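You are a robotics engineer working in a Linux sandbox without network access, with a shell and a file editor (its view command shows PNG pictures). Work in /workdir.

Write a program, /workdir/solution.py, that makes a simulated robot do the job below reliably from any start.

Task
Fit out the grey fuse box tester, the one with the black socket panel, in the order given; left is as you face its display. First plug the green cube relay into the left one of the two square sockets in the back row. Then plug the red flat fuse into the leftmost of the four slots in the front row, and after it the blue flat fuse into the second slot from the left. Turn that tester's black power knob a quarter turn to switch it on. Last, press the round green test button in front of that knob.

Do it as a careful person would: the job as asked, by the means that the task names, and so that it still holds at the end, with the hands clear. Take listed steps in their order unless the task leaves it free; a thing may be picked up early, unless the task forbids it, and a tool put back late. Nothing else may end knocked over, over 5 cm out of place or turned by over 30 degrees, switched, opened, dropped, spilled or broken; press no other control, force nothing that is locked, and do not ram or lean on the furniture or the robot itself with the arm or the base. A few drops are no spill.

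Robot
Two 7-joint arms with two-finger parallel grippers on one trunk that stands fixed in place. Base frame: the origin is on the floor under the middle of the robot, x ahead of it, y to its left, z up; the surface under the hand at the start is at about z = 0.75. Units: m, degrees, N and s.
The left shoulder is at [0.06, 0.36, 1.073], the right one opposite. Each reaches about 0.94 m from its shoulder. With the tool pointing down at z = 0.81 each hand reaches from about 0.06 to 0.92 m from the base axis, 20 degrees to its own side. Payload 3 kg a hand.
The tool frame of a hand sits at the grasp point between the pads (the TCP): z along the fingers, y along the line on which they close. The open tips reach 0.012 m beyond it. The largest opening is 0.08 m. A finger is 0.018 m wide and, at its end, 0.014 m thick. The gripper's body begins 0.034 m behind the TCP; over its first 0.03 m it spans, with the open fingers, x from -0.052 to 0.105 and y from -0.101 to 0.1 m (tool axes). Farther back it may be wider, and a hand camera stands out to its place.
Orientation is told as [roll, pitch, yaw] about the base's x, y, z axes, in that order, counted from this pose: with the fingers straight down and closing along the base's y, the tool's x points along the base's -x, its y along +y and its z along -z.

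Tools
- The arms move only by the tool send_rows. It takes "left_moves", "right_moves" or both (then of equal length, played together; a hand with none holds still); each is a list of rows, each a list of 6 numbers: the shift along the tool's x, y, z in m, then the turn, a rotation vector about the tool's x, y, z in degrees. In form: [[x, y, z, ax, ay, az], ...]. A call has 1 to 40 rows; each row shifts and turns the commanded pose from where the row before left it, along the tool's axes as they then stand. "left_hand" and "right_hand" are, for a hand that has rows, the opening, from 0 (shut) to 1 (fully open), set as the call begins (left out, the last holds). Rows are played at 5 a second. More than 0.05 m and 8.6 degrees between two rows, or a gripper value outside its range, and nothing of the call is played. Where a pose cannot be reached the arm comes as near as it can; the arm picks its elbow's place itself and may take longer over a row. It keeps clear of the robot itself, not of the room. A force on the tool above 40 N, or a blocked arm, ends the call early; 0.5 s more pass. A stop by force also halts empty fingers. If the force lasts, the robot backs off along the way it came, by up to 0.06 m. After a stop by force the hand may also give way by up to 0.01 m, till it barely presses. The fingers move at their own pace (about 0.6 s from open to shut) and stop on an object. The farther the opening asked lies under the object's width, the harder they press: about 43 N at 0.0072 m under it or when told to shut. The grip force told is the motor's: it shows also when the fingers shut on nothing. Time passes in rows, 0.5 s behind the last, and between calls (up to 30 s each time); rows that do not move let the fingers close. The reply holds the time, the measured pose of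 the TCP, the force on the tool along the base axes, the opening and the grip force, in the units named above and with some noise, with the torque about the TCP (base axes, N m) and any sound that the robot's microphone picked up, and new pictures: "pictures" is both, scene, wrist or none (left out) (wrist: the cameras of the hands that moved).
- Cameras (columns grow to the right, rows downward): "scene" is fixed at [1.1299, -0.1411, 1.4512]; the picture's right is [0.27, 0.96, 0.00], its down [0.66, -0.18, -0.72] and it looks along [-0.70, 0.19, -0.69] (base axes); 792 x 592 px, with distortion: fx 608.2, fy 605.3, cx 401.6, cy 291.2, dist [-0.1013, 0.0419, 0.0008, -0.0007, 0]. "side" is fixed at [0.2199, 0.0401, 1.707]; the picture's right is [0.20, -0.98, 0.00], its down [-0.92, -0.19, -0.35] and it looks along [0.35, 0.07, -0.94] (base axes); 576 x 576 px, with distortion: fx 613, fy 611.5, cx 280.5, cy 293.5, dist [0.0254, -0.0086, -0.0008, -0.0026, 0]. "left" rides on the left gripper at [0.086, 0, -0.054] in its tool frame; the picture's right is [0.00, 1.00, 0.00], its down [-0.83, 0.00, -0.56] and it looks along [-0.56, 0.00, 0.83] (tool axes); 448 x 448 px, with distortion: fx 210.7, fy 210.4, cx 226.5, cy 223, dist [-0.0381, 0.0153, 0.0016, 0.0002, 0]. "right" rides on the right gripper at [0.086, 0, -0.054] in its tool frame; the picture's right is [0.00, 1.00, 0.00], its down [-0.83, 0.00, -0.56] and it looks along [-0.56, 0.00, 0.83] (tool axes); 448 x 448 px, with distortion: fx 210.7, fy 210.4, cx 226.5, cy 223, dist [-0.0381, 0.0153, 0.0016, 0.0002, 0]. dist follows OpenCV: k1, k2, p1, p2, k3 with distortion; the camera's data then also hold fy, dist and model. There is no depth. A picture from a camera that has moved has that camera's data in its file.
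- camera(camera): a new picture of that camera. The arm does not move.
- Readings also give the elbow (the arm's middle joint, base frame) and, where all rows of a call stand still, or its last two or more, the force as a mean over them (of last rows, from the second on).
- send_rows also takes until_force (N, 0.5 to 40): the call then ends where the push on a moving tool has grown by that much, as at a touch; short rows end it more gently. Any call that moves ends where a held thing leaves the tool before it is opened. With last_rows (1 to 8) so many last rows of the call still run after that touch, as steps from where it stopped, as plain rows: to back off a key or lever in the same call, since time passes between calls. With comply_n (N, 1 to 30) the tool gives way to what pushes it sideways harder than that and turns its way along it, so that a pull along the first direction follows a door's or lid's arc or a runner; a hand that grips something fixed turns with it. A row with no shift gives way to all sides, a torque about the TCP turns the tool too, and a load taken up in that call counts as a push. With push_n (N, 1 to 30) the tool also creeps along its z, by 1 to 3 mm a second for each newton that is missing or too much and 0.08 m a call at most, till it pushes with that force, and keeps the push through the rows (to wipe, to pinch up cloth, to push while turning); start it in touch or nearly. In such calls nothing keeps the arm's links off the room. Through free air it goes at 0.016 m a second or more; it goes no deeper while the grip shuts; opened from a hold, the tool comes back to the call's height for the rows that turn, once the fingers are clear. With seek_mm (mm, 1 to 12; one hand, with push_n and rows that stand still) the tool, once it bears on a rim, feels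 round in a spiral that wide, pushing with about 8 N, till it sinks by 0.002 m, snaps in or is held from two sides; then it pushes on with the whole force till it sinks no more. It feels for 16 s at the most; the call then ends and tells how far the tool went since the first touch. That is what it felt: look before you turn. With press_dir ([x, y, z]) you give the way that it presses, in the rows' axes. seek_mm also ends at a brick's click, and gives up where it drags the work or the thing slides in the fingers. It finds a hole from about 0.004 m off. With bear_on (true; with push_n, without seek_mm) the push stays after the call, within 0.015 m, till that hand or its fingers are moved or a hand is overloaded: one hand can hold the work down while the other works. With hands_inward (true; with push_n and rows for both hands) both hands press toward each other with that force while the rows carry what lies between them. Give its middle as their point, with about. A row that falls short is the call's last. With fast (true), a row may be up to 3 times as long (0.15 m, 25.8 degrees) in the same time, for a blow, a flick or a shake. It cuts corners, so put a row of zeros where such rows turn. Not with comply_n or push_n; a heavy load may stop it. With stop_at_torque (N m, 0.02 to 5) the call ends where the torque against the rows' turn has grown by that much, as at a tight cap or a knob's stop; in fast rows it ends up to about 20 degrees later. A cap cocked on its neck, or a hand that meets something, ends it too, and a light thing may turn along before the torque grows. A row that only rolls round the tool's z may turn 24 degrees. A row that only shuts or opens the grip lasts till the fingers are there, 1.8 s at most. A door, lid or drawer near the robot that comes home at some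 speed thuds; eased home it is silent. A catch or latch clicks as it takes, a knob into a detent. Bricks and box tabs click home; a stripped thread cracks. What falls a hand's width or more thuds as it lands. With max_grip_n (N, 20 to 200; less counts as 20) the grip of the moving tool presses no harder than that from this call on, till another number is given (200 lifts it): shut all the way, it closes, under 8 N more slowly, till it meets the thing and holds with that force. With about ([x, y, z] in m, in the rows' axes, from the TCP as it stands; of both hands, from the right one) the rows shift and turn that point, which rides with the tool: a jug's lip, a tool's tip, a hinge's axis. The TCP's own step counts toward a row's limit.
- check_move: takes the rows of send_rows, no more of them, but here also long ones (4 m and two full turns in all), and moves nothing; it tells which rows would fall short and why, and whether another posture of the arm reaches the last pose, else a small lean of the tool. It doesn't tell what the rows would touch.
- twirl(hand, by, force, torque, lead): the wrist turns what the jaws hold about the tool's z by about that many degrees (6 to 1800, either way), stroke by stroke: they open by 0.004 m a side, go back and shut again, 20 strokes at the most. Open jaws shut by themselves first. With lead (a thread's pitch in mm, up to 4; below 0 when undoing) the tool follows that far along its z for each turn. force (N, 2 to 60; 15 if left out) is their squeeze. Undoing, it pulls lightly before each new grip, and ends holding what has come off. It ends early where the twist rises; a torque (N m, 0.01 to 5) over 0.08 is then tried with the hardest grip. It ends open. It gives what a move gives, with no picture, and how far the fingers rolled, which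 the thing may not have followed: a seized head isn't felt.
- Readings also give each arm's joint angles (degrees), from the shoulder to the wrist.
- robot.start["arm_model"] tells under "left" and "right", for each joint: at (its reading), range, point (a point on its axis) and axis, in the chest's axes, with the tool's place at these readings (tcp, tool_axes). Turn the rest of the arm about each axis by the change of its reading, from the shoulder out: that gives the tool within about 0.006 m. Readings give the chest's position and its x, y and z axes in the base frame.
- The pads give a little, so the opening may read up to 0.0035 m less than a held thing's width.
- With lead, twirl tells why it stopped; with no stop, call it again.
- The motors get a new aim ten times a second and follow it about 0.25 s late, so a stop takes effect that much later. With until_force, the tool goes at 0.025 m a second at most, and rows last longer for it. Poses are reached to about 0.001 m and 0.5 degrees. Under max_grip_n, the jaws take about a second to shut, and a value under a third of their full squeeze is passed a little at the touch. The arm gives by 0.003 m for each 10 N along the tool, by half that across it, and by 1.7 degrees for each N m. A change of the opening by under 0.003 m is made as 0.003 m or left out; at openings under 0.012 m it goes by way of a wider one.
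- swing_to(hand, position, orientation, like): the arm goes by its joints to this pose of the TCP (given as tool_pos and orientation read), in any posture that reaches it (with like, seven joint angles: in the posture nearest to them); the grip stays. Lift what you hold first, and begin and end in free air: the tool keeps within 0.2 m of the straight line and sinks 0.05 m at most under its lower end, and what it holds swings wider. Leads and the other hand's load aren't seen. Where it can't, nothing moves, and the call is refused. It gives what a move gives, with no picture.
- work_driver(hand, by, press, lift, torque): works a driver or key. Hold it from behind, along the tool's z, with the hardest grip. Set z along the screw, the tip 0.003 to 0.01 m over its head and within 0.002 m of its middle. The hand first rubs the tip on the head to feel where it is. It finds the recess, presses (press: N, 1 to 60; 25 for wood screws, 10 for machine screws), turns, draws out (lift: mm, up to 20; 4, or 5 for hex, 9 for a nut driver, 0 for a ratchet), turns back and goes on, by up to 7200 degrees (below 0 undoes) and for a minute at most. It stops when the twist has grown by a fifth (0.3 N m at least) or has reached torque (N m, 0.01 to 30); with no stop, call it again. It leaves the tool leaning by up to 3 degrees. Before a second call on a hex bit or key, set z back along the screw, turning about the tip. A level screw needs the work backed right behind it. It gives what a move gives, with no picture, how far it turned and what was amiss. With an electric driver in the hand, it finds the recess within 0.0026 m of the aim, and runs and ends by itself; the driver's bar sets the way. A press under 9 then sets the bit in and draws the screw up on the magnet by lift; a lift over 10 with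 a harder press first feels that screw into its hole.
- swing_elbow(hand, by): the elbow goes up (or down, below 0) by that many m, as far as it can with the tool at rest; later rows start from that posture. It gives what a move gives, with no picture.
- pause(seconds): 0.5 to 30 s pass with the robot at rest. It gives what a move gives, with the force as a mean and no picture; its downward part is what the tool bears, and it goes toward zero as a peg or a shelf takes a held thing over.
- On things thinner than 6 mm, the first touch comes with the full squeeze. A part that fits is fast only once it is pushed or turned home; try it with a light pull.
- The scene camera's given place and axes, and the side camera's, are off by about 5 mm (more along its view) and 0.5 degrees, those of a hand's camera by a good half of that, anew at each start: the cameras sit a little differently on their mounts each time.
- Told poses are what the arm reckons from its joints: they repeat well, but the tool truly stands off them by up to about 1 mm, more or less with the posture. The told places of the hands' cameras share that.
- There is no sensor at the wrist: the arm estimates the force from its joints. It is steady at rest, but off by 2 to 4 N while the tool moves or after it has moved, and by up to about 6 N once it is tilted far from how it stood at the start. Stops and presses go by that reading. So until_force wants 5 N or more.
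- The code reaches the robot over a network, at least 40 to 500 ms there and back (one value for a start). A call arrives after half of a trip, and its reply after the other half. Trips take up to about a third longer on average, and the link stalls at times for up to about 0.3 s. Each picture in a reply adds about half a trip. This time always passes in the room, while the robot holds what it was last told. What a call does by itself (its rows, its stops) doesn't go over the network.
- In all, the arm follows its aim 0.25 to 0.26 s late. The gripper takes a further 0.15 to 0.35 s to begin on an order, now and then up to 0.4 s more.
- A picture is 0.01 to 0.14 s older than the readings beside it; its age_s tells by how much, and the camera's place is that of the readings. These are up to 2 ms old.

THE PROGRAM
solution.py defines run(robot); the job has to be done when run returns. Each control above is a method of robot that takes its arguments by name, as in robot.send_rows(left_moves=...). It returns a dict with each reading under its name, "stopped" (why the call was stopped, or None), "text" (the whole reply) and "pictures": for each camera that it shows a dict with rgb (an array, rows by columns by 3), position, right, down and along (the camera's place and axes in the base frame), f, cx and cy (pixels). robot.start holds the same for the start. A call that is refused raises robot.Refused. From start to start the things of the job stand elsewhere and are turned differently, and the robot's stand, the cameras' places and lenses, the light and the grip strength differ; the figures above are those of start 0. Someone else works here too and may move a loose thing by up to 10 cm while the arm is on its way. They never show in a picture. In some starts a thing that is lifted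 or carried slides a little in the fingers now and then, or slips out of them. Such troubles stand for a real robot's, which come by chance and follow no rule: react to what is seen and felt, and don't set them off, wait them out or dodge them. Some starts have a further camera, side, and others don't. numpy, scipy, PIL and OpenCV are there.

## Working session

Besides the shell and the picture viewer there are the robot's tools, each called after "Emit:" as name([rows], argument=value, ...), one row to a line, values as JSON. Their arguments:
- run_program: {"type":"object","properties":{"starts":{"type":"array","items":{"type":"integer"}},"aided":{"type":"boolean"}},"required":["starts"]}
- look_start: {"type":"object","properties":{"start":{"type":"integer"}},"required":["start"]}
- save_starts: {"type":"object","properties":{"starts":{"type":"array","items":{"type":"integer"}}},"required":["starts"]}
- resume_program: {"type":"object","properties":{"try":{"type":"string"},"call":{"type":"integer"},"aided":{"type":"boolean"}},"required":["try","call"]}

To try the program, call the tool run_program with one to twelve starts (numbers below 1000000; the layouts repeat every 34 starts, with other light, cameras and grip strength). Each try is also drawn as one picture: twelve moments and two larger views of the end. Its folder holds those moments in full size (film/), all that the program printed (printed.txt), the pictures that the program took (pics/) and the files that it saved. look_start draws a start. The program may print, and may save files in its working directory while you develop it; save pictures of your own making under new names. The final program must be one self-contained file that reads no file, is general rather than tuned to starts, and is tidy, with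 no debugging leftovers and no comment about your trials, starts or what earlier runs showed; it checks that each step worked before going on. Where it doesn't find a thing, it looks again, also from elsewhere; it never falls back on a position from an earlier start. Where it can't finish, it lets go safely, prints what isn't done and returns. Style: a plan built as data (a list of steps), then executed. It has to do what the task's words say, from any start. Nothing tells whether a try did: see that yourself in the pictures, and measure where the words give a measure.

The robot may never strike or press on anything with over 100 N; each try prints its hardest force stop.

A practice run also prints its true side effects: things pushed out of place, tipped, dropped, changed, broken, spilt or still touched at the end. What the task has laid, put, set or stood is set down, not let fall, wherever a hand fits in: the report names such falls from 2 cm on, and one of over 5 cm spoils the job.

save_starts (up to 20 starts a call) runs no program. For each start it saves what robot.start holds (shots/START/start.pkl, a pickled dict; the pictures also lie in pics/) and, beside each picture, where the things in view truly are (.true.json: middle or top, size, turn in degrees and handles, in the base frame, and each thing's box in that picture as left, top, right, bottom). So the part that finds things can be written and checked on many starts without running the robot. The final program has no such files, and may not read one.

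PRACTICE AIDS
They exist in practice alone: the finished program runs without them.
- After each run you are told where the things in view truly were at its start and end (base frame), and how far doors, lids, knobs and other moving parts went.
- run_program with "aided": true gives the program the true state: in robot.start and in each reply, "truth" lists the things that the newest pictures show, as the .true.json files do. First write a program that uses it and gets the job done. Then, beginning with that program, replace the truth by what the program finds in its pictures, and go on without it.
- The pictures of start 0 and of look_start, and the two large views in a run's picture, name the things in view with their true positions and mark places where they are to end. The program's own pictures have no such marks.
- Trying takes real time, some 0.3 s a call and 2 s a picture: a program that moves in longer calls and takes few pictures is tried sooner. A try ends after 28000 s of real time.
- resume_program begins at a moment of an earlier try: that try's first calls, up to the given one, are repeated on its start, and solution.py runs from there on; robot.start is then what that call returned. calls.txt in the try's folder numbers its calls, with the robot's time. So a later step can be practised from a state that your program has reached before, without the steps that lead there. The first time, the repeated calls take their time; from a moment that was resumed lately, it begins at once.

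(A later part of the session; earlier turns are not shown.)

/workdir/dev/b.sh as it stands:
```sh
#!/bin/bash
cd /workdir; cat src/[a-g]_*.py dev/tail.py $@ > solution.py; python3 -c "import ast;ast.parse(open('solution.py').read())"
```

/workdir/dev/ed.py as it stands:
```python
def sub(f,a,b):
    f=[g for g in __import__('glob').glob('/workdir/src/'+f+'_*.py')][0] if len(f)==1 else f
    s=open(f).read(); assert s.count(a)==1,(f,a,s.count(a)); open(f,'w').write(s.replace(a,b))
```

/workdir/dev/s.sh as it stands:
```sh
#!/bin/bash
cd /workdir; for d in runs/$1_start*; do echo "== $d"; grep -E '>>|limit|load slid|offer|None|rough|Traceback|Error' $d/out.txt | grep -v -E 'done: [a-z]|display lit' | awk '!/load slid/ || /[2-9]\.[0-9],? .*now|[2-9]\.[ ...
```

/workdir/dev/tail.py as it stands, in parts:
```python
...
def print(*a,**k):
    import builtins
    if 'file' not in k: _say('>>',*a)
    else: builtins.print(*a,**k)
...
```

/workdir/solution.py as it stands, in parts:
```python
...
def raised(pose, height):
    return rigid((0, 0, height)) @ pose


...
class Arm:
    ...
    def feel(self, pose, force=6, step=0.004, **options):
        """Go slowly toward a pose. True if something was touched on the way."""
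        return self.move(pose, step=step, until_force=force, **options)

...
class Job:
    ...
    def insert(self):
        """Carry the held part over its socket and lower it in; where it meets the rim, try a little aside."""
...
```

Emit:
run_program(starts=[1473,1579,1685], aided=true)

```text
start 1473: the program ran to its end; ended at 261 s after 186 calls; force stops 0; side effects: none; picture: runs/024_start1473/film.png
truly, at the start (base frame, m): cube relay middle [0.604, 0.137, 0.768], turned -133.0 degrees; fuse box tester horn relay socket top [0.772, 0.01, 0.79], turned -90.0 degrees; flat-pin fuse middle [0.5, -0.017, 0.754], turned 180.0 degrees; fuse box tester ten-amp slot top [0.695, 0.038, 0.79], turned -90.0 degrees; flat-pin fuse middle [0.5, -0.137, 0.754], turned 180.0 degrees; fuse box tester fifteen-amp slot top [0.695, -0.017, 0.79], turned -90.0 degrees; fuse box tester power switch middle [0.79, -0.215, 0.793], turned to 0.0 degrees (shut 0.0, open 90.0); fuse box tester test button middle [0.695, -0.215, 0.786], slid to -0.0 (shut 0.0, open 0.005)
truly, at the end (base frame, m): cube relay middle [0.771, 0.01, 0.808], turned 180.0 degrees; fuse box tester horn relay socket top [0.772, 0.01, 0.79], turned -90.0 degrees; flat-pin fuse middle [0.697, 0.038, 0.807], turned -90.0 degrees; fuse box tester ten-amp slot top [0.695, 0.038, 0.79], turned -90.0 degrees; flat-pin fuse middle [0.697, -0.017, 0.807], turned -90.0 degrees; fuse box tester fifteen-amp slot top [0.695, -0.017, 0.79], turned -90.0 degrees; fuse box tester power switch middle [0.79, -0.215, 0.793], turned to 90.0 degrees (shut 0.0, open 90.0); fuse box tester test button middle [0.695, -0.215, 0.786], slid to -0.0 (shut 0.0, open 0.005); continuity tester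 test button middle [0.695, 0.485, 0.791], slid to -0.0 (shut 0.0, open 0.005); taping machine winding ring middle [0.56, -0.751, 0.834], turned to -0.0 degrees (shut 0.0, open 360.0); wire bundle middle [0.67, -0.48, 0.758], turned 179.0 degrees; wire bundle middle [0.67, -0.53, 0.758], turned -179.0 degrees; taping machine hood middle [0.561, -0.801, 0.873], turned to -0.0 degrees (shut 0.0, open 85.0); wire bundle middle [0.67, -0.58, 0.758], turned -179.0 degrees; taping machine carriage middle [0.616, -0.751, 0.825], slid to 0.0 (shut 0.0, open 0.098)
truly, parts that move: fuse box tester power switch turns from 0 (shut) to 90 (open) degrees: 0 at the start, 0 to 90 on the way, 90 at the end; fuse box tester test button slides from 0 (shut) to 5 (open) mm: -0 at the start, -0 to 3.8 on the way, -0 at the end; taping machine winding ring turns from 0 (shut) to 360 (open) degrees: -0 at the start, -0 to -0 on the way, -0 at the end; taping machine hood turns from 0 (shut) to 85 (open) degrees: -0 at the start, -0 to -0 on the way, -0 at the end; taping machine carriage slides from 0 (shut) to 98 (open) mm: 0 at the start, 0 to 0 on the way, 0 at the end; fuse box tester fifteen-amp contact slides from 0 (shut) to 2 (open) mm: -0 at the start, -0 to 2 on the way, 2 at the end; fuse box tester twenty-amp contact slides from 0 (shut) to 2 (open) mm: -0 at the start, -0 to -0 on the way, -0 at the end; fuse box tester ten-amp contact slides from 0 (shut) to 2 (open) mm: -0 at the start, -0 to 2 on the way, 2 at the end

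start 1579: the program ran to its end; ended at 255 s after 184 calls; force stops 0; side effects: none; picture: runs/024_start1579/film.png
truly, at the start (base frame, m): cube relay middle [0.416, 0.153, 0.768], turned -110.0 degrees; fuse box tester horn relay socket top [0.722, 0.06, 0.79], turned -90.0 degrees; flat-pin fuse middle [0.45, 0.033, 0.754], turned 180.0 degrees; fuse box tester ten-amp slot top [0.645, 0.088, 0.79], turned -90.0 degrees; flat-pin fuse middle [0.45, -0.087, 0.754], turned 180.0 degrees; fuse box tester fifteen-amp slot top [0.645, 0.033, 0.79], turned -90.0 degrees; fuse box tester power switch middle [0.74, -0.165, 0.793], turned to 0.0 degrees (shut 0.0, open 90.0); fuse box tester test button middle [0.645, -0.165, 0.786], slid to -0.0 (shut 0.0, open 0.005); fuse box tester ten-amp contact middle [0.645, 0.088, 0.791], slid to -0.0 (shut 0.0, open 0.002); fuse box tester fifteen-amp contact middle [0.645, 0.033, 0.791], slid to -0.0 (shut 0.0, open 0.002); fuse box tester thirty-amp contact middle [0.645, -0.077, 0.791], slid to -0.0 (shut 0.0, open 0.002); flat-pin fuse middle [0.705, -0.286, 0.754], turned -74.0 degrees; flat-pin fuse middle [0.704, -0.348, 0.754], turned -104.0 degrees; flat-pin fuse middle [0.755, -0.302, 0.754], turned -106.0 degrees; flat-pin fuse middle [0.754, -0.338, 0.754], turned -76.0 degrees; fuse box tester twenty-amp contact middle [0.645, -0.022, 0.791], slid to -0.0 (shut 0.0, open 0.002)
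truly, at the end (base frame, m): cube relay middle [0.721, 0.06, 0.808], turned -90.0 degrees; fuse box tester horn relay socket top [0.722, 0.06, 0.79], turned -90.0 degrees; flat-pin fuse middle [0.647, 0.087, 0.807], turned -90.0 degrees; fuse box tester ten-amp slot top [0.645, 0.088, 0.79], turned -90.0 degrees; flat-pin fuse middle [0.647, 0.033, 0.807], turned -90.0 degrees; fuse box tester fifteen-amp slot top [0.645, 0.033, 0.79], turned -90.0 degrees; fuse box tester power switch middle [0.74, -0.165, 0.793], turned to 90.0 degrees (shut 0.0, open 90.0); fuse box tester test button middle [0.645, -0.165, 0.786], slid to -0.0 (shut 0.0, open 0.005); taping machine winding ring middle [0.51, -0.701, 0.834], turned to -0.0 degrees (shut 0.0, open 360.0); taping machine hood middle [0.511, -0.751, 0.873], turned to -0.0 degrees (shut 0.0, open 85.0); continuity tester test button middle [0.645, 0.535, 0.791], slid to -0.0 (shut 0.0, open 0.005); taping machine carriage middle [0.566, -0.701, 0.825], slid to 0.0 (shut 0.0, open 0.098); wire bundle middle [0.62, -0.48, 0.758], turned -179.0 degrees; wire bundle middle [0.62, -0.43, 0.758], turned 179.0 degrees; wire bundle middle [0.62, -0.53, 0.758], turned -179.0 degrees; continuity tester probe clamp middle [0.702, 0.715, 0.885], turned to 80.0 degrees (shut 0.0, open 80.0)
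truly, parts that move: fuse box tester power switch turns from 0 (shut) to 90 (open) degrees: 0 at the start, 0 to 90 on the way, 90 at the end; fuse box tester test button slides from 0 (shut) to 5 (open) mm: -0 at the start, -0 to 4.5 on the way, -0 at the end; fuse box tester ten-amp contact slides from 0 (shut) to 2 (open) mm: -0 at the start, -0 to 2 on the way, 2 at the end; fuse box tester fifteen-amp contact slides from 0 (shut) to 2 (open) mm: -0 at the start, -0 to 2 on the way, 2 at the end; fuse box tester thirty-amp contact slides from 0 (shut) to 2 (open) mm: -0 at the start, -0 to -0 on the way, -0 at the end; fuse box tester twenty-amp contact slides from 0 (shut) to 2 (open) mm: -0 at the start, -0 to -0 on the way, -0 at the end; taping machine hood turns from 0 (shut) to 85 (open) degrees: -0 at the start, -0 to -0 on the way, -0 at the end; taping machine carriage slides from 0 (shut) to 98 (open) mm: 0 at the start, 0 to 0 on the way, 0 at the end

start 1685: the program ran to its end; ended at 272 s after 182 calls; force stops 0; side effects: none; picture: runs/024_start1685/film.png
truly, at the start (base frame, m): cube relay middle [0.367, 0.179, 0.768], turned -156.0 degrees; fuse box tester horn relay socket top [0.722, 0.06, 0.79], turned -90.0 degrees; flat-pin fuse middle [0.45, 0.033, 0.754], turned 180.0 degrees; fuse box tester ten-amp slot top [0.645, 0.088, 0.79], turned -90.0 degrees; flat-pin fuse middle [0.45, -0.087, 0.754], turned 180.0 degrees; fuse box tester fifteen-amp slot top [0.645, 0.033, 0.79], turned -90.0 degrees; fuse box tester power switch middle [0.74, -0.165, 0.793], turned to 0.0 degrees (shut 0.0, open 90.0); fuse box tester test button middle [0.645, -0.165, 0.786], slid to -0.0 (shut 0.0, open 0.005); wire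 bundle middle [0.62, -0.43, 0.758], turned 179.0 degrees; flat-pin fuse middle [0.705, -0.286, 0.754], turned -74.0 degrees; flat-pin fuse middle [0.704, -0.348, 0.754], turned -104.0 degrees; wire bundle middle [0.62, -0.48, 0.758], turned -179.0 degrees; flat-pin fuse middle [0.755, -0.302, 0.754], turned -106.0 degrees; flat-pin fuse middle [0.754, -0.338, 0.754], turned -76.0 degrees; wire bundle middle [0.62, -0.53, 0.758], turned -179.0 degrees
truly, at the end (base frame, m): cube relay middle [0.721, 0.059, 0.808], turned 179.0 degrees; fuse box tester horn relay socket top [0.722, 0.06, 0.79], turned -90.0 degrees; flat-pin fuse middle [0.647, 0.088, 0.807], turned -90.0 degrees; fuse box tester ten-amp slot top [0.645, 0.088, 0.79], turned -90.0 degrees; flat-pin fuse middle [0.647, 0.033, 0.807], turned -90.0 degrees; fuse box tester fifteen-amp slot top [0.645, 0.033, 0.79], turned -90.0 degrees; fuse box tester power switch middle [0.74, -0.165, 0.793], turned to 90.0 degrees (shut 0.0, open 90.0); fuse box tester test button middle [0.645, -0.165, 0.786], slid to -0.0 (shut 0.0, open 0.005); taping machine winding ring middle [0.51, -0.701, 0.834], turned to -0.0 degrees (shut 0.0, open 360.0); taping machine hood middle [0.511, -0.751, 0.873], turned to -0.0 degrees (shut 0.0, open 85.0); continuity tester test button middle [0.645, 0.535, 0.791], slid to -0.0 (shut 0.0, open 0.005); taping machine carriage middle [0.566, -0.701, 0.825], slid to 0.0 (shut 0.0, open 0.098); wire bundle middle [0.62, -0.48, 0.758], turned -179.0 degrees; wire bundle middle [0.62, -0.43, 0.758], turned 179.0 degrees; wire bundle middle [0.62, -0.53, 0.758], turned -179.0 degrees; continuity tester probe clamp middle [0.702, 0.715, 0.885], turned to 80.0 degrees (shut 0.0,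 open 80.0)
truly, parts that move: fuse box tester power switch turns from 0 (shut) to 90 (open) degrees: 0 at the start, 0 to 90 on the way, 90 at the end; fuse box tester test button slides from 0 (shut) to 5 (open) mm: -0 at the start, -0 to 3.6 on the way, -0 at the end; taping machine winding ring turns from 0 (shut) to 360 (open) degrees: -0 at the start, -0 to -0 on the way, -0 at the end; taping machine hood turns from 0 (shut) to 85 (open) degrees: -0 at the start, -0 to -0 on the way, -0 at the end; taping machine carriage slides from 0 (shut) to 98 (open) mm: 0 at the start, 0 to 0 on the way, 0 at the end; fuse box tester fifteen-amp contact slides from 0 (shut) to 2 (open) mm: -0 at the start, -0 to 2 on the way, 2 at the end; fuse box tester twenty-amp contact slides from 0 (shut) to 2 (open) mm: -0 at the start, -0 to -0 on the way, -0 at the end; fuse box tester ten-amp contact slides from 0 (shut) to 2 (open) mm: -0 at the start, -0 to 2 on the way, 2 at the end
```

```bash
cd /workdir && for s in 1473 1579 1685; do tail -8 runs/024_start$s/out.txt; done; python3 - <<'E'
import pickle
for s in (1473,1579,1685):
    L=pickle.load(open(f'/workdir/runs/024_start{s}/log.pkl','rb'))
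    for i,(n,k,r) in enumerate(L):
        if k.get('until_force')==16:
            print(s,i, L[i-1][2]['right_tool_pos'], L[i-1][2]['right_contact_force'], len(k['right_moves']), k['right_moves'][0]); print(r['text'][:700])
E
```

```text
   #163 t231 r [0.7717, -0.1966, 0.8075] [-0.5, -1.8, -0.4] 0.0243 stopped in row 20 (right hand): touch ['heard: click']
#168 pointer -44
#172 display lit 0.312 None
>> done: turn the power knob
   #176 t250 r [0.6935, -0.2152, 0.7992] [0.2, -0.6, 2.4] 0.0 stopped in row 23 (right hand): touch ['heard: click']
#181 display lit 0.298 0.269
>> done: press the test button
>> done: take the hands away
   #161 t225 r [0.7226, -0.1469, 0.8098] [-1.9, -3.6, 0.2] 0.0245 stopped in row 20 (right hand): touch ['heard: click']
#166 pointer -46
#170 display lit 0.321 None
>> done: turn the power knob
   #174 t243 r [0.6457, -0.1659, 0.7991] [-1.7, -0.5, 4.8] 0.0 stopped in row 24 (right hand): touch ['heard: click']
#179 display lit 0.309 0.251
>> done: press the test button
>> done: take the hands away
   #159 t238 r [0.7225, -0.1475, 0.8081] [-1.5, -3.2, 0.0] 0.0242 stopped in row 16 (right hand): touch ['heard: click']
#164 pointer -44
#168 display lit 0.328 None
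>> done: turn the power knob
   #172 t259 r [0.6452, -0.1669, 0.7995] [-0.6, -1.1, 3.1] 0.0 stopped in row 25 (right hand): touch ['heard: click']
#177 display lit 0.326 0.253
>> done: press the test button
>> done: take the hands away
1473 176 [0.6938, -0.2154, 0.8092] [0.2, -0.6, -2.3] 30 [1.307221634827549e-06, 1.6139124229236357e-05, 0.000794789933706963, 0.0033333333272339122, 1.457120103536988e-05, -0.008490177987120665]
t: 249.8
left_tool_pos: [0.4507, 0.4703, 1.1015]
left_orientation: [0.3, -0.1, -0.2]
left_contact_force: [0.4, -0.1, -0.6]
left_moment: [-0.16, 0.23, -0.2]
left_finger_gap: 0.0798
left_gripper_force: 0.0
left_joint angles: [10.4, -28.7, -23.2, 140.5, -12.3, 66.6, -5.5]
left_elbow: [-0.0181, 0.4069, 1.387]
right_tool_pos: [0.6935, -0.2152, 0.7992]
right_orientation: [0.1, 0.0, -0.4]
right_contact_force: [0.2, -0.6, 2.4]
right_moment: [-0.23, 0.23, 0.12]
right_finger_gap: 0.0
right_gripper_force: 25.8
right_joint angles: [25.2, 40.7, -13.0, 103.0, 13.9, 37.9, 4.5]
right_elbow: [0.309, -0.263, 1.2602]
right joints allow a turn about the tool's z of: [130.0, -250.0]
chest position: [-0.0003, -0.
1579 174 [0.6455, -0.1657, 0.8099] [-2.0, 0.5, 0.9] 30 [1.4461525680520282e-05, -5.690888692760909e-06, 0.0007813603666325664, -0.003323284521159335, -0.0033433804320876196, -0.0058531425009418344]
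t: 243.0
left_tool_pos: [0.4503, 0.4703, 1.0994]
left_orientation: [-0.2, 0.0, 0.1]
left_contact_force: [-1.1, 1.5, -1.2]
left_moment: [-0.1, -0.1, 0.09]
left_finger_gap: 0.08
left_gripper_force: 0.1
left_joint angles: [5.4, -27.7, -19.1, 140.9, -9.3, 65.9, -7.7]
left_elbow: [-0.0148, 0.3941, 1.3889]
right_tool_pos: [0.6457, -0.1659, 0.7991]
right_orientation: [-0.1, 0.1, 0.1]
right_contact_force: [-1.7, -0.5, 4.8]
right_moment: [0.09, -0.5, 0.11]
right_finger_gap: 0.0
right_gripper_force: 19.5
right_joint angles: [35.3, 37.1, -17.0, 110.9, 17.9, 34.7, 6.5]
right_elbow: [0.2809, -0.233, 1.2782]
right joints allow a turn about the tool's z of: [130.0, -260.0]
chest position: [-0.0002, -0.0001
1685 172 [0.6456, -0.1672, 0.8104] [-0.9, -1.6, -2.1] 31 [1.4313722099257298e-05, 4.1010681922859504e-05, 0.0007875676448050317, -0.003221457268060021, 0.003230153989766818, 0.0025308353858366386]
t: 258.7
left_tool_pos: [0.4502, 0.4702, 1.1017]
left_orientation: [0.1, -0.1, 0.0]
left_contact_force: [0.5, 0.0, -0.6]
left_moment: [0.08, -0.05, 0.02]
left_finger_gap: 0.0797
left_gripper_force: 0.0
left_joint angles: [-3.2, -26.9, -11.3, 140.8, -5.6, 65.6, -11.0]
left_elbow: [-0.0121, 0.3719, 1.3908]
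right_tool_pos: [0.6452, -0.1669, 0.7995]
right_orientation: [-0.1, -0.1, 0.2]
right_contact_force: [-0.6, -1.1, 3.1]
right_moment: [0.16, 0.15, -0.01]
right_finger_gap: 0.0
right_gripper_force: 25.1
right_joint angles: [34.3, 36.7, -16.1, 111.3, 16.9, 34.2, 7.0]
right_elbow: [0.281, -0.236, 1.279]
right joints allow a turn about the tool's z of: [130.0, -260.0]
chest position: [-0.0001, -0.
```

```bash
cd /workdir && python3 - <<'E'
import sys; sys.path.insert(0,'dev')
from ed import sub
sub('g', "for force in (16, 22, 28):", "for depth in (0.009, 0.012, 0.015):     # its stroke, and what the arm gives under the push")
sub('g', "arm.feel(raised(touch, -0.018), force=force, step=0.0008)", "arm.feel(raised(touch, -depth), force=30, step=0.001)")
E
dev/b.sh; grep -n -A14 "def press_test" solution.py
```

```text
1187:    def press_test(self):
1188-        """Press the button with the shut fingertips. The display then shows what is plugged in."""
1189-        arm = self.use("right")
1190-        touch = self.room.tester @ raised(tool(BUTTON), FINGER_TIP)
1191-        for depth in (0.009, 0.012, 0.015):     # its stroke, and what the arm gives under the push
1192-            self.travel(raised(touch, 0.02), gap=0)
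1193-            arm.settle(raised(touch, 0.006))
1194-            arm.feel(raised(touch, -depth), force=30, step=0.001)
1195-            arm.move(raised(touch, 0.05), step=0.01)
1196-            if np.sum(self.read_display() != self.display) > 0.08 * self.display.sum():
1197-                return
1198-        raise Trouble("the display has not answered the test button")
1199-
1200-    def withdraw(self):
1201-        self.recover()
```

Emit:
run_program(starts=[1791,1897,2003], aided=true)

```text
start 1791: the program ran to its end; ended at 308 s after 235 calls; force stops 0; side effects: none; picture: runs/025_start1791/film.png
truly, at the start (base frame, m): cube relay middle [0.397, 0.178, 0.768], turned 146.0 degrees; fuse box tester horn relay socket top [0.672, 0.01, 0.79], turned -90.0 degrees; flat-pin fuse middle [0.4, -0.017, 0.754], turned -180.0 degrees; fuse box tester ten-amp slot top [0.595, 0.038, 0.79], turned -90.0 degrees; flat-pin fuse middle [0.4, -0.137, 0.754], turned -180.0 degrees; fuse box tester fifteen-amp slot top [0.595, -0.017, 0.79], turned -90.0 degrees; fuse box tester power switch middle [0.69, -0.215, 0.793], turned to 0.0 degrees (shut 0.0, open 90.0); fuse box tester test button middle [0.595, -0.215, 0.786], slid to -0.0 (shut 0.0, open 0.005); flat-pin fuse middle [0.655, -0.336, 0.754], turned -74.0 degrees; wire bundle middle [0.57, -0.48, 0.758], turned 179.0 degrees; flat-pin fuse middle [0.655, -0.398, 0.754], turned -103.0 degrees; flat-pin fuse middle [0.705, -0.351, 0.754], turned -106.0 degrees; flat-pin fuse middle [0.704, -0.388, 0.754], turned -76.0 degrees; wire bundle middle [0.57, -0.53, 0.758], turned -179.0 degrees; wire bundle middle [0.57, -0.58, 0.758], turned -179.0 degrees; cube relay middle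 [0.801, -0.341, 0.768], turned -179.0 degrees
truly, at the end (base frame, m): cube relay middle [0.673, 0.009, 0.808], turned -180.0 degrees; fuse box tester horn relay socket top [0.672, 0.01, 0.79], turned -90.0 degrees; flat-pin fuse middle [0.597, 0.038, 0.807], turned -90.0 degrees; fuse box tester ten-amp slot top [0.595, 0.038, 0.79], turned -90.0 degrees; flat-pin fuse middle [0.597, -0.017, 0.807], turned -90.0 degrees; fuse box tester fifteen-amp slot top [0.595, -0.017, 0.79], turned -90.0 degrees; fuse box tester power switch middle [0.69, -0.215, 0.793], turned to 90.0 degrees (shut 0.0, open 90.0); fuse box tester test button middle [0.595, -0.215, 0.786], slid to -0.0 (shut 0.0, open 0.005); continuity tester test button middle [0.595, 0.485, 0.791], slid to -0.0 (shut 0.0, open 0.005); continuity tester probe clamp middle [0.652, 0.665, 0.885], turned to 80.0 degrees (shut 0.0, open 80.0); wire bundle middle [0.57, -0.48, 0.758], turned 179.0 degrees; wire bundle middle [0.57, -0.53, 0.758], turned -179.0 degrees; wire bundle middle [0.57, -0.58, 0.758], turned -179.0 degrees; continuity tester power switch middle [0.69, 0.485, 0.798], turned to 0.0 degrees (shut 0.0, open 90.0); taping machine winding ring middle [0.46, -0.751, 0.834], turned to -0.0 degrees (shut 0.0, open 360.0); taping machine carriage middle [0.516, -0.751, 0.825], slid to 0.0 (shut 0.0, open 0.098)
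truly, parts that move: fuse box tester power switch turns from 0 (shut) to 90 (open) degrees: 0 at the start, 0 to 90 on the way, 90 at the end; fuse box tester test button slides from 0 (shut) to 5 (open) mm: -0 at the start, -0 to 5 on the way, -0 at the end; taping machine hood turns from 0 (shut) to 85 (open) degrees: -0 at the start, -0 to -0 on the way, -0 at the end; continuity tester test button slides from 0 (shut) to 5 (open) mm: -0 at the start, -0 to -0 on the way, -0 at the end; fuse box tester fifteen-amp contact slides from 0 (shut) to 2 (open) mm: -0 at the start, -0 to 2 on the way, 2 at the end; fuse box tester twenty-amp contact slides from 0 (shut) to 2 (open) mm: -0 at the start, -0 to -0 on the way, -0 at the end; fuse box tester ten-amp contact slides from 0 (shut) to 2 (open) mm: -0 at the start, -0 to 2 on the way, 2 at the end; fuse box tester thirty-amp contact slides from 0 (shut) to 2 (open) mm: -0 at the start, -0 to -0 on the way, -0 at the end

start 1897: the program ran to its end; ended at 502 s after 308 calls; force stops 0; side effects: none; picture: runs/025_start1897/film.png
truly, at the start (base frame, m): cube relay middle [0.577, 0.209, 0.768], turned 158.0 degrees; fuse box tester horn relay socket top [0.772, 0.06, 0.79], turned -90.0 degrees; flat-pin fuse middle [0.5, 0.033, 0.754], turned 180.0 degrees; fuse box tester ten-amp slot top [0.695, 0.088, 0.79], turned -90.0 degrees; flat-pin fuse middle [0.5, -0.087, 0.754], turned 180.0 degrees; fuse box tester fifteen-amp slot top [0.695, 0.033, 0.79], turned -90.0 degrees; fuse box tester power switch middle [0.79, -0.165, 0.793], turned to 0.0 degrees (shut 0.0, open 90.0); fuse box tester test button middle [0.695, -0.165, 0.786], slid to -0.0 (shut 0.0, open 0.005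)
truly, at the end (base frame, m): cube relay middle [0.771, 0.06, 0.808], turned 180.0 degrees; fuse box tester horn relay socket top [0.772, 0.06, 0.79], turned -90.0 degrees; flat-pin fuse middle [0.697, 0.088, 0.807], turned -90.0 degrees; fuse box tester ten-amp slot top [0.695, 0.088, 0.79], turned -90.0 degrees; flat-pin fuse middle [0.697, 0.033, 0.807], turned -90.0 degrees; fuse box tester fifteen-amp slot top [0.695, 0.033, 0.79], turned -90.0 degrees; fuse box tester power switch middle [0.79, -0.165, 0.793], turned to 90.0 degrees (shut 0.0, open 90.0); fuse box tester test button middle [0.695, -0.165, 0.786], slid to -0.0 (shut 0.0, open 0.005); taping machine winding ring middle [0.56, -0.701, 0.834], turned to -0.0 degrees (shut 0.0, open 360.0); taping machine hood middle [0.561, -0.751, 0.873], turned to -0.0 degrees (shut 0.0, open 85.0); taping machine carriage middle [0.616, -0.701, 0.825], slid to 0.0 (shut 0.0, open 0.098); continuity tester test button middle [0.695, 0.535, 0.791], slid to -0.0 (shut 0.0, open 0.005); wire bundle middle [0.67, -0.48, 0.758], turned -179.0 degrees; wire bundle middle [0.67, -0.43, 0.758], turned 179.0 degrees; wire bundle middle [0.67, -0.53, 0.758], turned -179.0 degrees
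truly, parts that move: fuse box tester power switch turns from 0 (shut) to 90 (open) degrees: 0 at the start, 0 to 90 on the way, 90 at the end; fuse box tester test button slides from 0 (shut) to 5 (open) mm: -0 at the start, -0 to 5 on the way, -0 at the end; taping machine hood turns from 0 (shut) to 85 (open) degrees: -0 at the start, -0 to -0 on the way, -0 at the end; taping machine carriage slides from 0 (shut) to 98 (open) mm: 0 at the start, 0 to 0 on the way, 0 at the end; fuse box tester fifteen-amp contact slides from 0 (shut) to 2 (open) mm: -0 at the start, -0 to 2 on the way, 2 at the end; fuse box tester twenty-amp contact slides from 0 (shut) to 2 (open) mm: -0 at the start, -0 to -0 on the way, -0 at the end; fuse box tester ten-amp contact slides from 0 (shut) to 2 (open) mm: -0 at the start, -0 to 2 on the way, 2 at the end; fuse box tester thirty-amp contact slides from 0 (shut) to 2 (open) mm: -0 at the start, -0 to -0 on the way, -0 at the end

start 2003: the program ran to its end; ended at 244 s after 186 calls; force stops 0; side effects: none; picture: runs/025_start2003/film.png
truly, at the start (base frame, m): cube relay middle [0.59, 0.248, 0.768], turned -53.0 degrees; fuse box tester horn relay socket top [0.722, 0.11, 0.79], turned -90.0 degrees; flat-pin fuse middle [0.45, 0.083, 0.754], turned -180.0 degrees; fuse box tester ten-amp slot top [0.645, 0.138, 0.79], turned -90.0 degrees; flat-pin fuse middle [0.45, -0.037, 0.754], turned -180.0 degrees; fuse box tester fifteen-amp slot top [0.645, 0.083, 0.79], turned -90.0 degrees; fuse box tester power switch middle [0.74, -0.115, 0.793], turned to 0.0 degrees (shut 0.0, open 90.0); fuse box tester test button middle [0.645, -0.115, 0.786], slid to -0.0 (shut 0.0, open 0.005); flat-pin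 fuse middle [0.705, -0.236, 0.754], turned -74.0 degrees; flat-pin fuse middle [0.705, -0.298, 0.754], turned -103.0 degrees; flat-pin fuse middle [0.755, -0.251, 0.754], turned -106.0 degrees; flat-pin fuse middle [0.754, -0.288, 0.754], turned -76.0 degrees; wire bundle middle [0.62, -0.38, 0.758], turned 179.0 degrees; cube relay middle [0.851, -0.241, 0.768], turned -179.0 degrees; wire bundle middle [0.62, -0.43, 0.758], turned -179.0 degrees; cube relay middle [0.851, -0.3, 0.768], turned -174.0 degrees
truly, at the end (base frame, m): cube relay middle [0.722, 0.109, 0.808], turned -90.0 degrees; fuse box tester horn relay socket top [0.722, 0.11, 0.79], turned -90.0 degrees; flat-pin fuse middle [0.647, 0.137, 0.807], turned -90.0 degrees; fuse box tester ten-amp slot top [0.645, 0.138, 0.79], turned -90.0 degrees; flat-pin fuse middle [0.647, 0.083, 0.807], turned -90.0 degrees; fuse box tester fifteen-amp slot top [0.645, 0.083, 0.79], turned -90.0 degrees; fuse box tester power switch middle [0.74, -0.115, 0.793], turned to 90.0 degrees (shut 0.0, open 90.0); fuse box tester test button middle [0.645, -0.115, 0.786], slid to -0.0 (shut 0.0, open 0.005); taping machine winding ring middle [0.51, -0.651, 0.834], turned to -0.0 degrees (shut 0.0, open 360.0); taping machine hood middle [0.511, -0.701, 0.873], turned to -0.0 degrees (shut 0.0, open 85.0); taping machine carriage middle [0.566, -0.651, 0.825], slid to 0.0 (shut 0.0, open 0.098); continuity tester test button middle [0.645, 0.585, 0.791], slid to -0.0 (shut 0.0, open 0.005); wire bundle middle [0.62, -0.48, 0.758], turned -179.0 degrees; wire bundle middle [0.62, -0.43, 0.758], turned -179.0 degrees; wire bundle middle [0.62, -0.38, 0.758], turned 179.0 degrees; continuity tester power switch middle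 [0.74, 0.585, 0.798], turned to 0.0 degrees (shut 0.0, open 90.0)
truly, parts that move: fuse box tester power switch turns from 0 (shut) to 90 (open) degrees: 0 at the start, 0 to 90 on the way, 90 at the end; fuse box tester test button slides from 0 (shut) to 5 (open) mm: -0 at the start, -0 to 5 on the way, -0 at the end; taping machine hood turns from 0 (shut) to 85 (open) degrees: -0 at the start, -0 to -0 on the way, -0 at the end; fuse box tester fifteen-amp contact slides from 0 (shut) to 2 (open) mm: -0 at the start, -0 to 2 on the way, 2 at the end; fuse box tester twenty-amp contact slides from 0 (shut) to 2 (open) mm: -0 at the start, -0 to -0 on the way, -0 at the end; fuse box tester ten-amp contact slides from 0 (shut) to 2 (open) mm: -0 at the start, -0 to 2 on the way, 2 at the end; fuse box tester thirty-amp contact slides from 0 (shut) to 2 (open) mm: -0 at the start, -0 to -0 on the way, -0 at the end; continuity tester test button slides from 0 (shut) to 5 (open) mm: -0 at the start, -0 to -0 on the way, -0 at the end
```

```bash
cd /workdir && dev/s.sh 025 | cut -c1-200; cut -c1-210 runs/025_start1897/out.txt | grep -v "fit \[" | head -120
```

```text
== runs/025_start1791
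>> plug in the red fuse: the red fuse is no longer where it was
#167 load slid [0.0, -0.0, -2.4] now err [-3.3, -0.9, 0.3] yaw -90.0 tilt 3
#170 offer short 10.9
#174 load slid [0.0, -0.0, -2.4] now err [-3.9, -0.8, 0.4] yaw -90.0 tilt 4
#177 offer short 10.9
#181 load slid [0.0, 0.5, -2.4] now err [-3.6, 0.2, 0.3] yaw -90.0 tilt 3
== runs/025_start1897
>> plug in the red fuse: the hand met something on its way down to the red fuse
>> plug in the red fuse: the red fuse is still not in its socket
== runs/025_start2003
>> done: find the tester
   #11 left hand would fall short: row 2 (row 2: the arm is stretched; short by 0.016 m and 9.0 degrees; no clear posture reaches the las
#19 calib left [1.2, 4.1, -3.4, -0.1, 0.1, -0.0] tester [0.7723, 0.0595, 0.7896] -0.0
#27 examine green relay [0.578, 0.217, 0.765] ('[0.5773, 0.209, 0.7716] z-axis [-0.0, 0.0, 1.0] y-yaw 156.2', True, 'err [0.3, 0.0, -0.4] yaw 158.0 tilt 0')
#28 choose [(-24, [-0.0, -0.0]), (0, [0.0, 0.0])] [0.0, 0.0, 8.0] 44.0 False True square
#38 picked gap 0.0281 held [0.3, 0.0, 8.3] err [0.4, 0.2, -0.6] yaw 158.0 tilt 0
#41 tester_in [-0.1, 0.1, -0.2, 0.0, 0.0, 0.0]
#41 load slid [0.0, 0.0, 0.0] now err [0.3, -0.6, -0.4] yaw 180.0 tilt 0
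   #44 t66 l [0.7725, 0.0596, 0.8197] [0.3, -0.4, -0.4] 0.0281 stopped in row 12 (left hand): touch 
#44 offer short 0.0
#44 let go: vs seat [-0.1, 0.1, -0.2] err [1.2, -0.5, -0.6] yaw 180.0 tilt 0
#54 examine green relay [0.772, 0.06, 0.811] seated
>> done: plug in the green relay
   #65 right hand would fall short: row 2 (row 2: the arm is stretched; short by 0.017 m and 10.0 degrees; no clear posture reaches the l
#73 calib right [0.9, 0.4, 3.3, 0.1, -0.3, 0.2] tester [0.772, 0.0594, 0.7908] -0.1
#81 examine red fuse [0.501, 0.043, 0.755] ('[0.5, 0.0264, 0.7553] z-axis [-0.01, -1.0, -0.0] y-yaw -0.5', True, 'err [0.0, -0.6, 1.3] yaw 180.0 tilt 90')
#82 choose [(-90, [-0.0, 50.0]), (0, [-0.0, -40.0])] [-10.9, 0.0, 8.0] 45.0 True True square
   #89 t131 r [0.4993, 0.0185, 0.7928] [0.5, 1.4, 1.0] 0.045 stopped in row 7 (right hand): touch 
>> plug in the red fuse: the hand met something on its way down to the red fuse
#98 examine red fuse [0.5, 0.026, 0.755] ('[0.5, 0.0265, 0.7553] z-axis [-0.01, -1.0, -0.0] y-yaw -0.6', True, 'err [0.0, -0.5, 1.3] yaw 180.0 tilt 90')
#99 choose [(89, [0.0, -0.0]), (90, [0.0, 0.0])] [-8.6, -0.0, 8.0] 45.0 True False square
   #108 t160 r [0.5001, 0.0182, 0.7624] [-1.2, 0.5, 1.7] 0.045 stopped in row 7 (right hand): touch 
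#110 picked gap 0.0283 held [-7.9, 0.0, 8.9] err [-0.2, -1.6, -0.4] yaw 180.0 tilt 90
   #112 t168 r [0.5022, 0.0216, 0.7634] [-2.5, -0.3, 1.1] 0.0283 stopped in row 14 (right hand): touch 
#112 let go: vs seat [-192.8, -58.2, -59.4] err [0.3, -1.6, -0.6] yaw -180.0 tilt 90
#122 examine red fuse [0.502, 0.029, 0.754] ('[0.5022, 0.0305, 0.7553] z-axis [-0.0, -1.0, -0.0] y-yaw -0.3', True, 'err [0.2, -0.5, 1.3] yaw -180.0 tilt 90')
#123 choose [(90, [0.0, -0.0]), (90, [0.0, -0.0])] [-8.6, 0.0, 8.0] 45.0 True False square
   #132 t200 r [0.5017, 0.0228, 0.7625] [-0.3, 0.2, 1.8] 0.0445 stopped in row 6 (right hand): touch 
#134 picked gap 0.0283 held [-7.6, 0.0, 8.8] err [-0.1, -0.6, -0.3] yaw 180.0 tilt 90
   #136 t208 r [0.5021, 0.0219, 0.778] [-2.3, 0.2, -0.2] 0.0283 stopped in row 8 (right hand): touch 
#136 let go: vs seat [-193.0, -58.1, -44.6] err [0.0, -0.5, 0.1] yaw -180.0 tilt 90
#146 examine red fuse [0.502, 0.029, 0.769] ('[0.502, 0.0299, 0.7553] z-axis [0.0, -1.0, -0.0] y-yaw 0.0', True, 'err [-0.0, -0.1, 1.3] yaw -180.0 tilt 90')
#147 choose [(90, [0.0, -0.0]), (90, [0.0, -0.0])] [-8.6, 0.0, 8.0] 45.0 True False square
   #155 t239 r [0.5016, 0.0218, 0.7625] [-2.1, -0.9, 1.6] 0.0448 stopped in row 8 (right hand): touch 
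#157 picked gap 0.0283 held [-7.9, 0.0, 8.8] err [0.6, -1.3, -0.3] yaw -180.0 tilt 90
   #159 t248 r [0.5021, 0.0213, 0.7634] [-0.8, 1.8, 0.2] 0.0283 stopped in row 16 (right hand): touch 
#159 let go: vs seat [-192.9, -58.5, -59.2] err [0.1, -0.9, -0.4] yaw -179.0 tilt 90
#169 examine red fuse [0.502, 0.029, 0.755] ('[0.5022, 0.0301, 0.7553] z-axis [-0.01, -1.0, 0.0] y-yaw -0.5', True, 'err [0.2, 0.1, 1.3] yaw -179.0 tilt 90')
#170 choose [(90, [0.0, 0.0]), (90, [0.0, 0.0])] [-8.6, -0.0, 8.0] 45.0 True False square
   #179 t280 r [0.5024, 0.0215, 0.7624] [-1.0, 1.0, 1.0] 0.0445 stopped in row 6 (right hand): touch 
#181 picked gap 0.0283 held [-8.5, 0.0, 9.0] err [0.7, 0.1, -0.4] yaw -179.0 tilt 90
   #183 t290 r [0.5022, 0.0527, 0.7632] [-1.0, -1.2, 0.2] 0.0283 stopped in row 15 (right hand): touch 
#183 let go: vs seat [-192.9, -26.3, -59.6] err [0.2, 0.2, -0.7] yaw -179.0 tilt 90
#193 examine red fuse [0.502, 0.061, 0.754] ('[0.5018, 0.0608, 0.7553] z-axis [0.01, -1.0, -0.0] y-yaw 0.4', True, 'err [-0.2, -0.2, 1.3] yaw -179.0 tilt 90')
>> plug in the red fuse: the red fuse is still not in its socket
#202 examine red fuse [0.502, 0.061, 0.755] ('[0.5021, 0.061, 0.7553] z-axis [0.01, -1.0, -0.0] y-yaw 0.3', True, 'err [0.0, -0.0, 1.3] yaw -179.0 tilt 90')
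#203 choose [(-90, [-0.0, 50.0]), (0, [-0.0, -40.0])] [-10.9, 0.0, 8.0] 45.0 True True square
   #212 t339 r [0.5015, 0.0519, 0.7651] [0.3, -1.4, 3.6] 0.045 stopped in row 7 (right hand): touch 
#214 picked gap 0.0283 held [-2.6, 0.0, 14.2] err [0.2, -0.1, -0.1] yaw -179.0 tilt 90
#217 tester_in [-0.0, 0.2, 0.2, 0.0, 0.0, 0.0]
#217 load slid [-0.0, 0.5, 0.9] now err [-0.7, 0.9, 1.4] yaw -90.0 tilt 1
   #220 t357 r [0.684, 0.0878, 0.8227] [-1.6, 0.2, 0.4] 0.0283 stopped in row 12 (right hand): touch 
#220 offer short 0.5
#221 let go: vs seat [2.1, 0.0, -0.1] err [-0.2, -0.4, 0.7] yaw -90.0 tilt 3
#231 examine red fuse [0.697, 0.088, 0.814] seated
>> done: plug in the red fuse
#239 examine blue fuse [0.495, -0.078, 0.756] ('[0.5001, -0.0937, 0.7553] z-axis [-0.01, -1.0, -0.0] y-yaw -0.3', True, 'err [0.1, -0.7, 1.3] yaw 180.0 tilt 90')
#240 choose [(-90, [-0.0, 50.0]), (0, [-0.0, -40.0])] [-10.9, -0.0, 8.0] 45.0 True True square
   #249 t404 r [0.4994, -0.101, 0.7648] [0.2, -2.0, 3.8] 0.0446 stopped in row 8 (right hand): touch 
#251 picked gap 0.0283 held [-3.6, 0.0, 12.9] err [0.5, -0.4, -0.4] yaw 180.0 tilt 90
#254 tester_in [0.1, 0.4, 0.1, 0.0, 0.0, -0.0]
#254 load slid [0.0, 0.5, 0.5] now err [-0.1, 0.9, 1.3] yaw -90.0 tilt 0
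   #257 t422 r [0.6841, 0.0334, 0.8209] [-4.2, -1.3, -0.8] 0.0283 stopped in row 13 (right hand): touch 
#257 offer short -0.0
#258 let go: vs seat [2.1, 0.7, -0.3] err [-0.3, 0.3, 0.5] yaw -90.0 tilt 3
#268 examine blue fuse [0.697, 0.033, 0.814] seated
>> done: plug in the blue fuse
#272 pointer 44
   #285 t470 r [0.7722, -0.1463, 0.8085] [-3.5, -2.1, -0.4] 0.0243 stopped in row 19 (right hand): touch ['heard: click']
#290 pointer -44
#294 display lit 0.318 None
>> done: turn the power knob
   #298 t489 r [0.6943, -0.1653, 0.7984] [-4.6, -0.1, 9.0] 0.0  ['heard: click']
#303 display lit 0.317 0.255
>> done: press the test button
>> done: take the hands away
```

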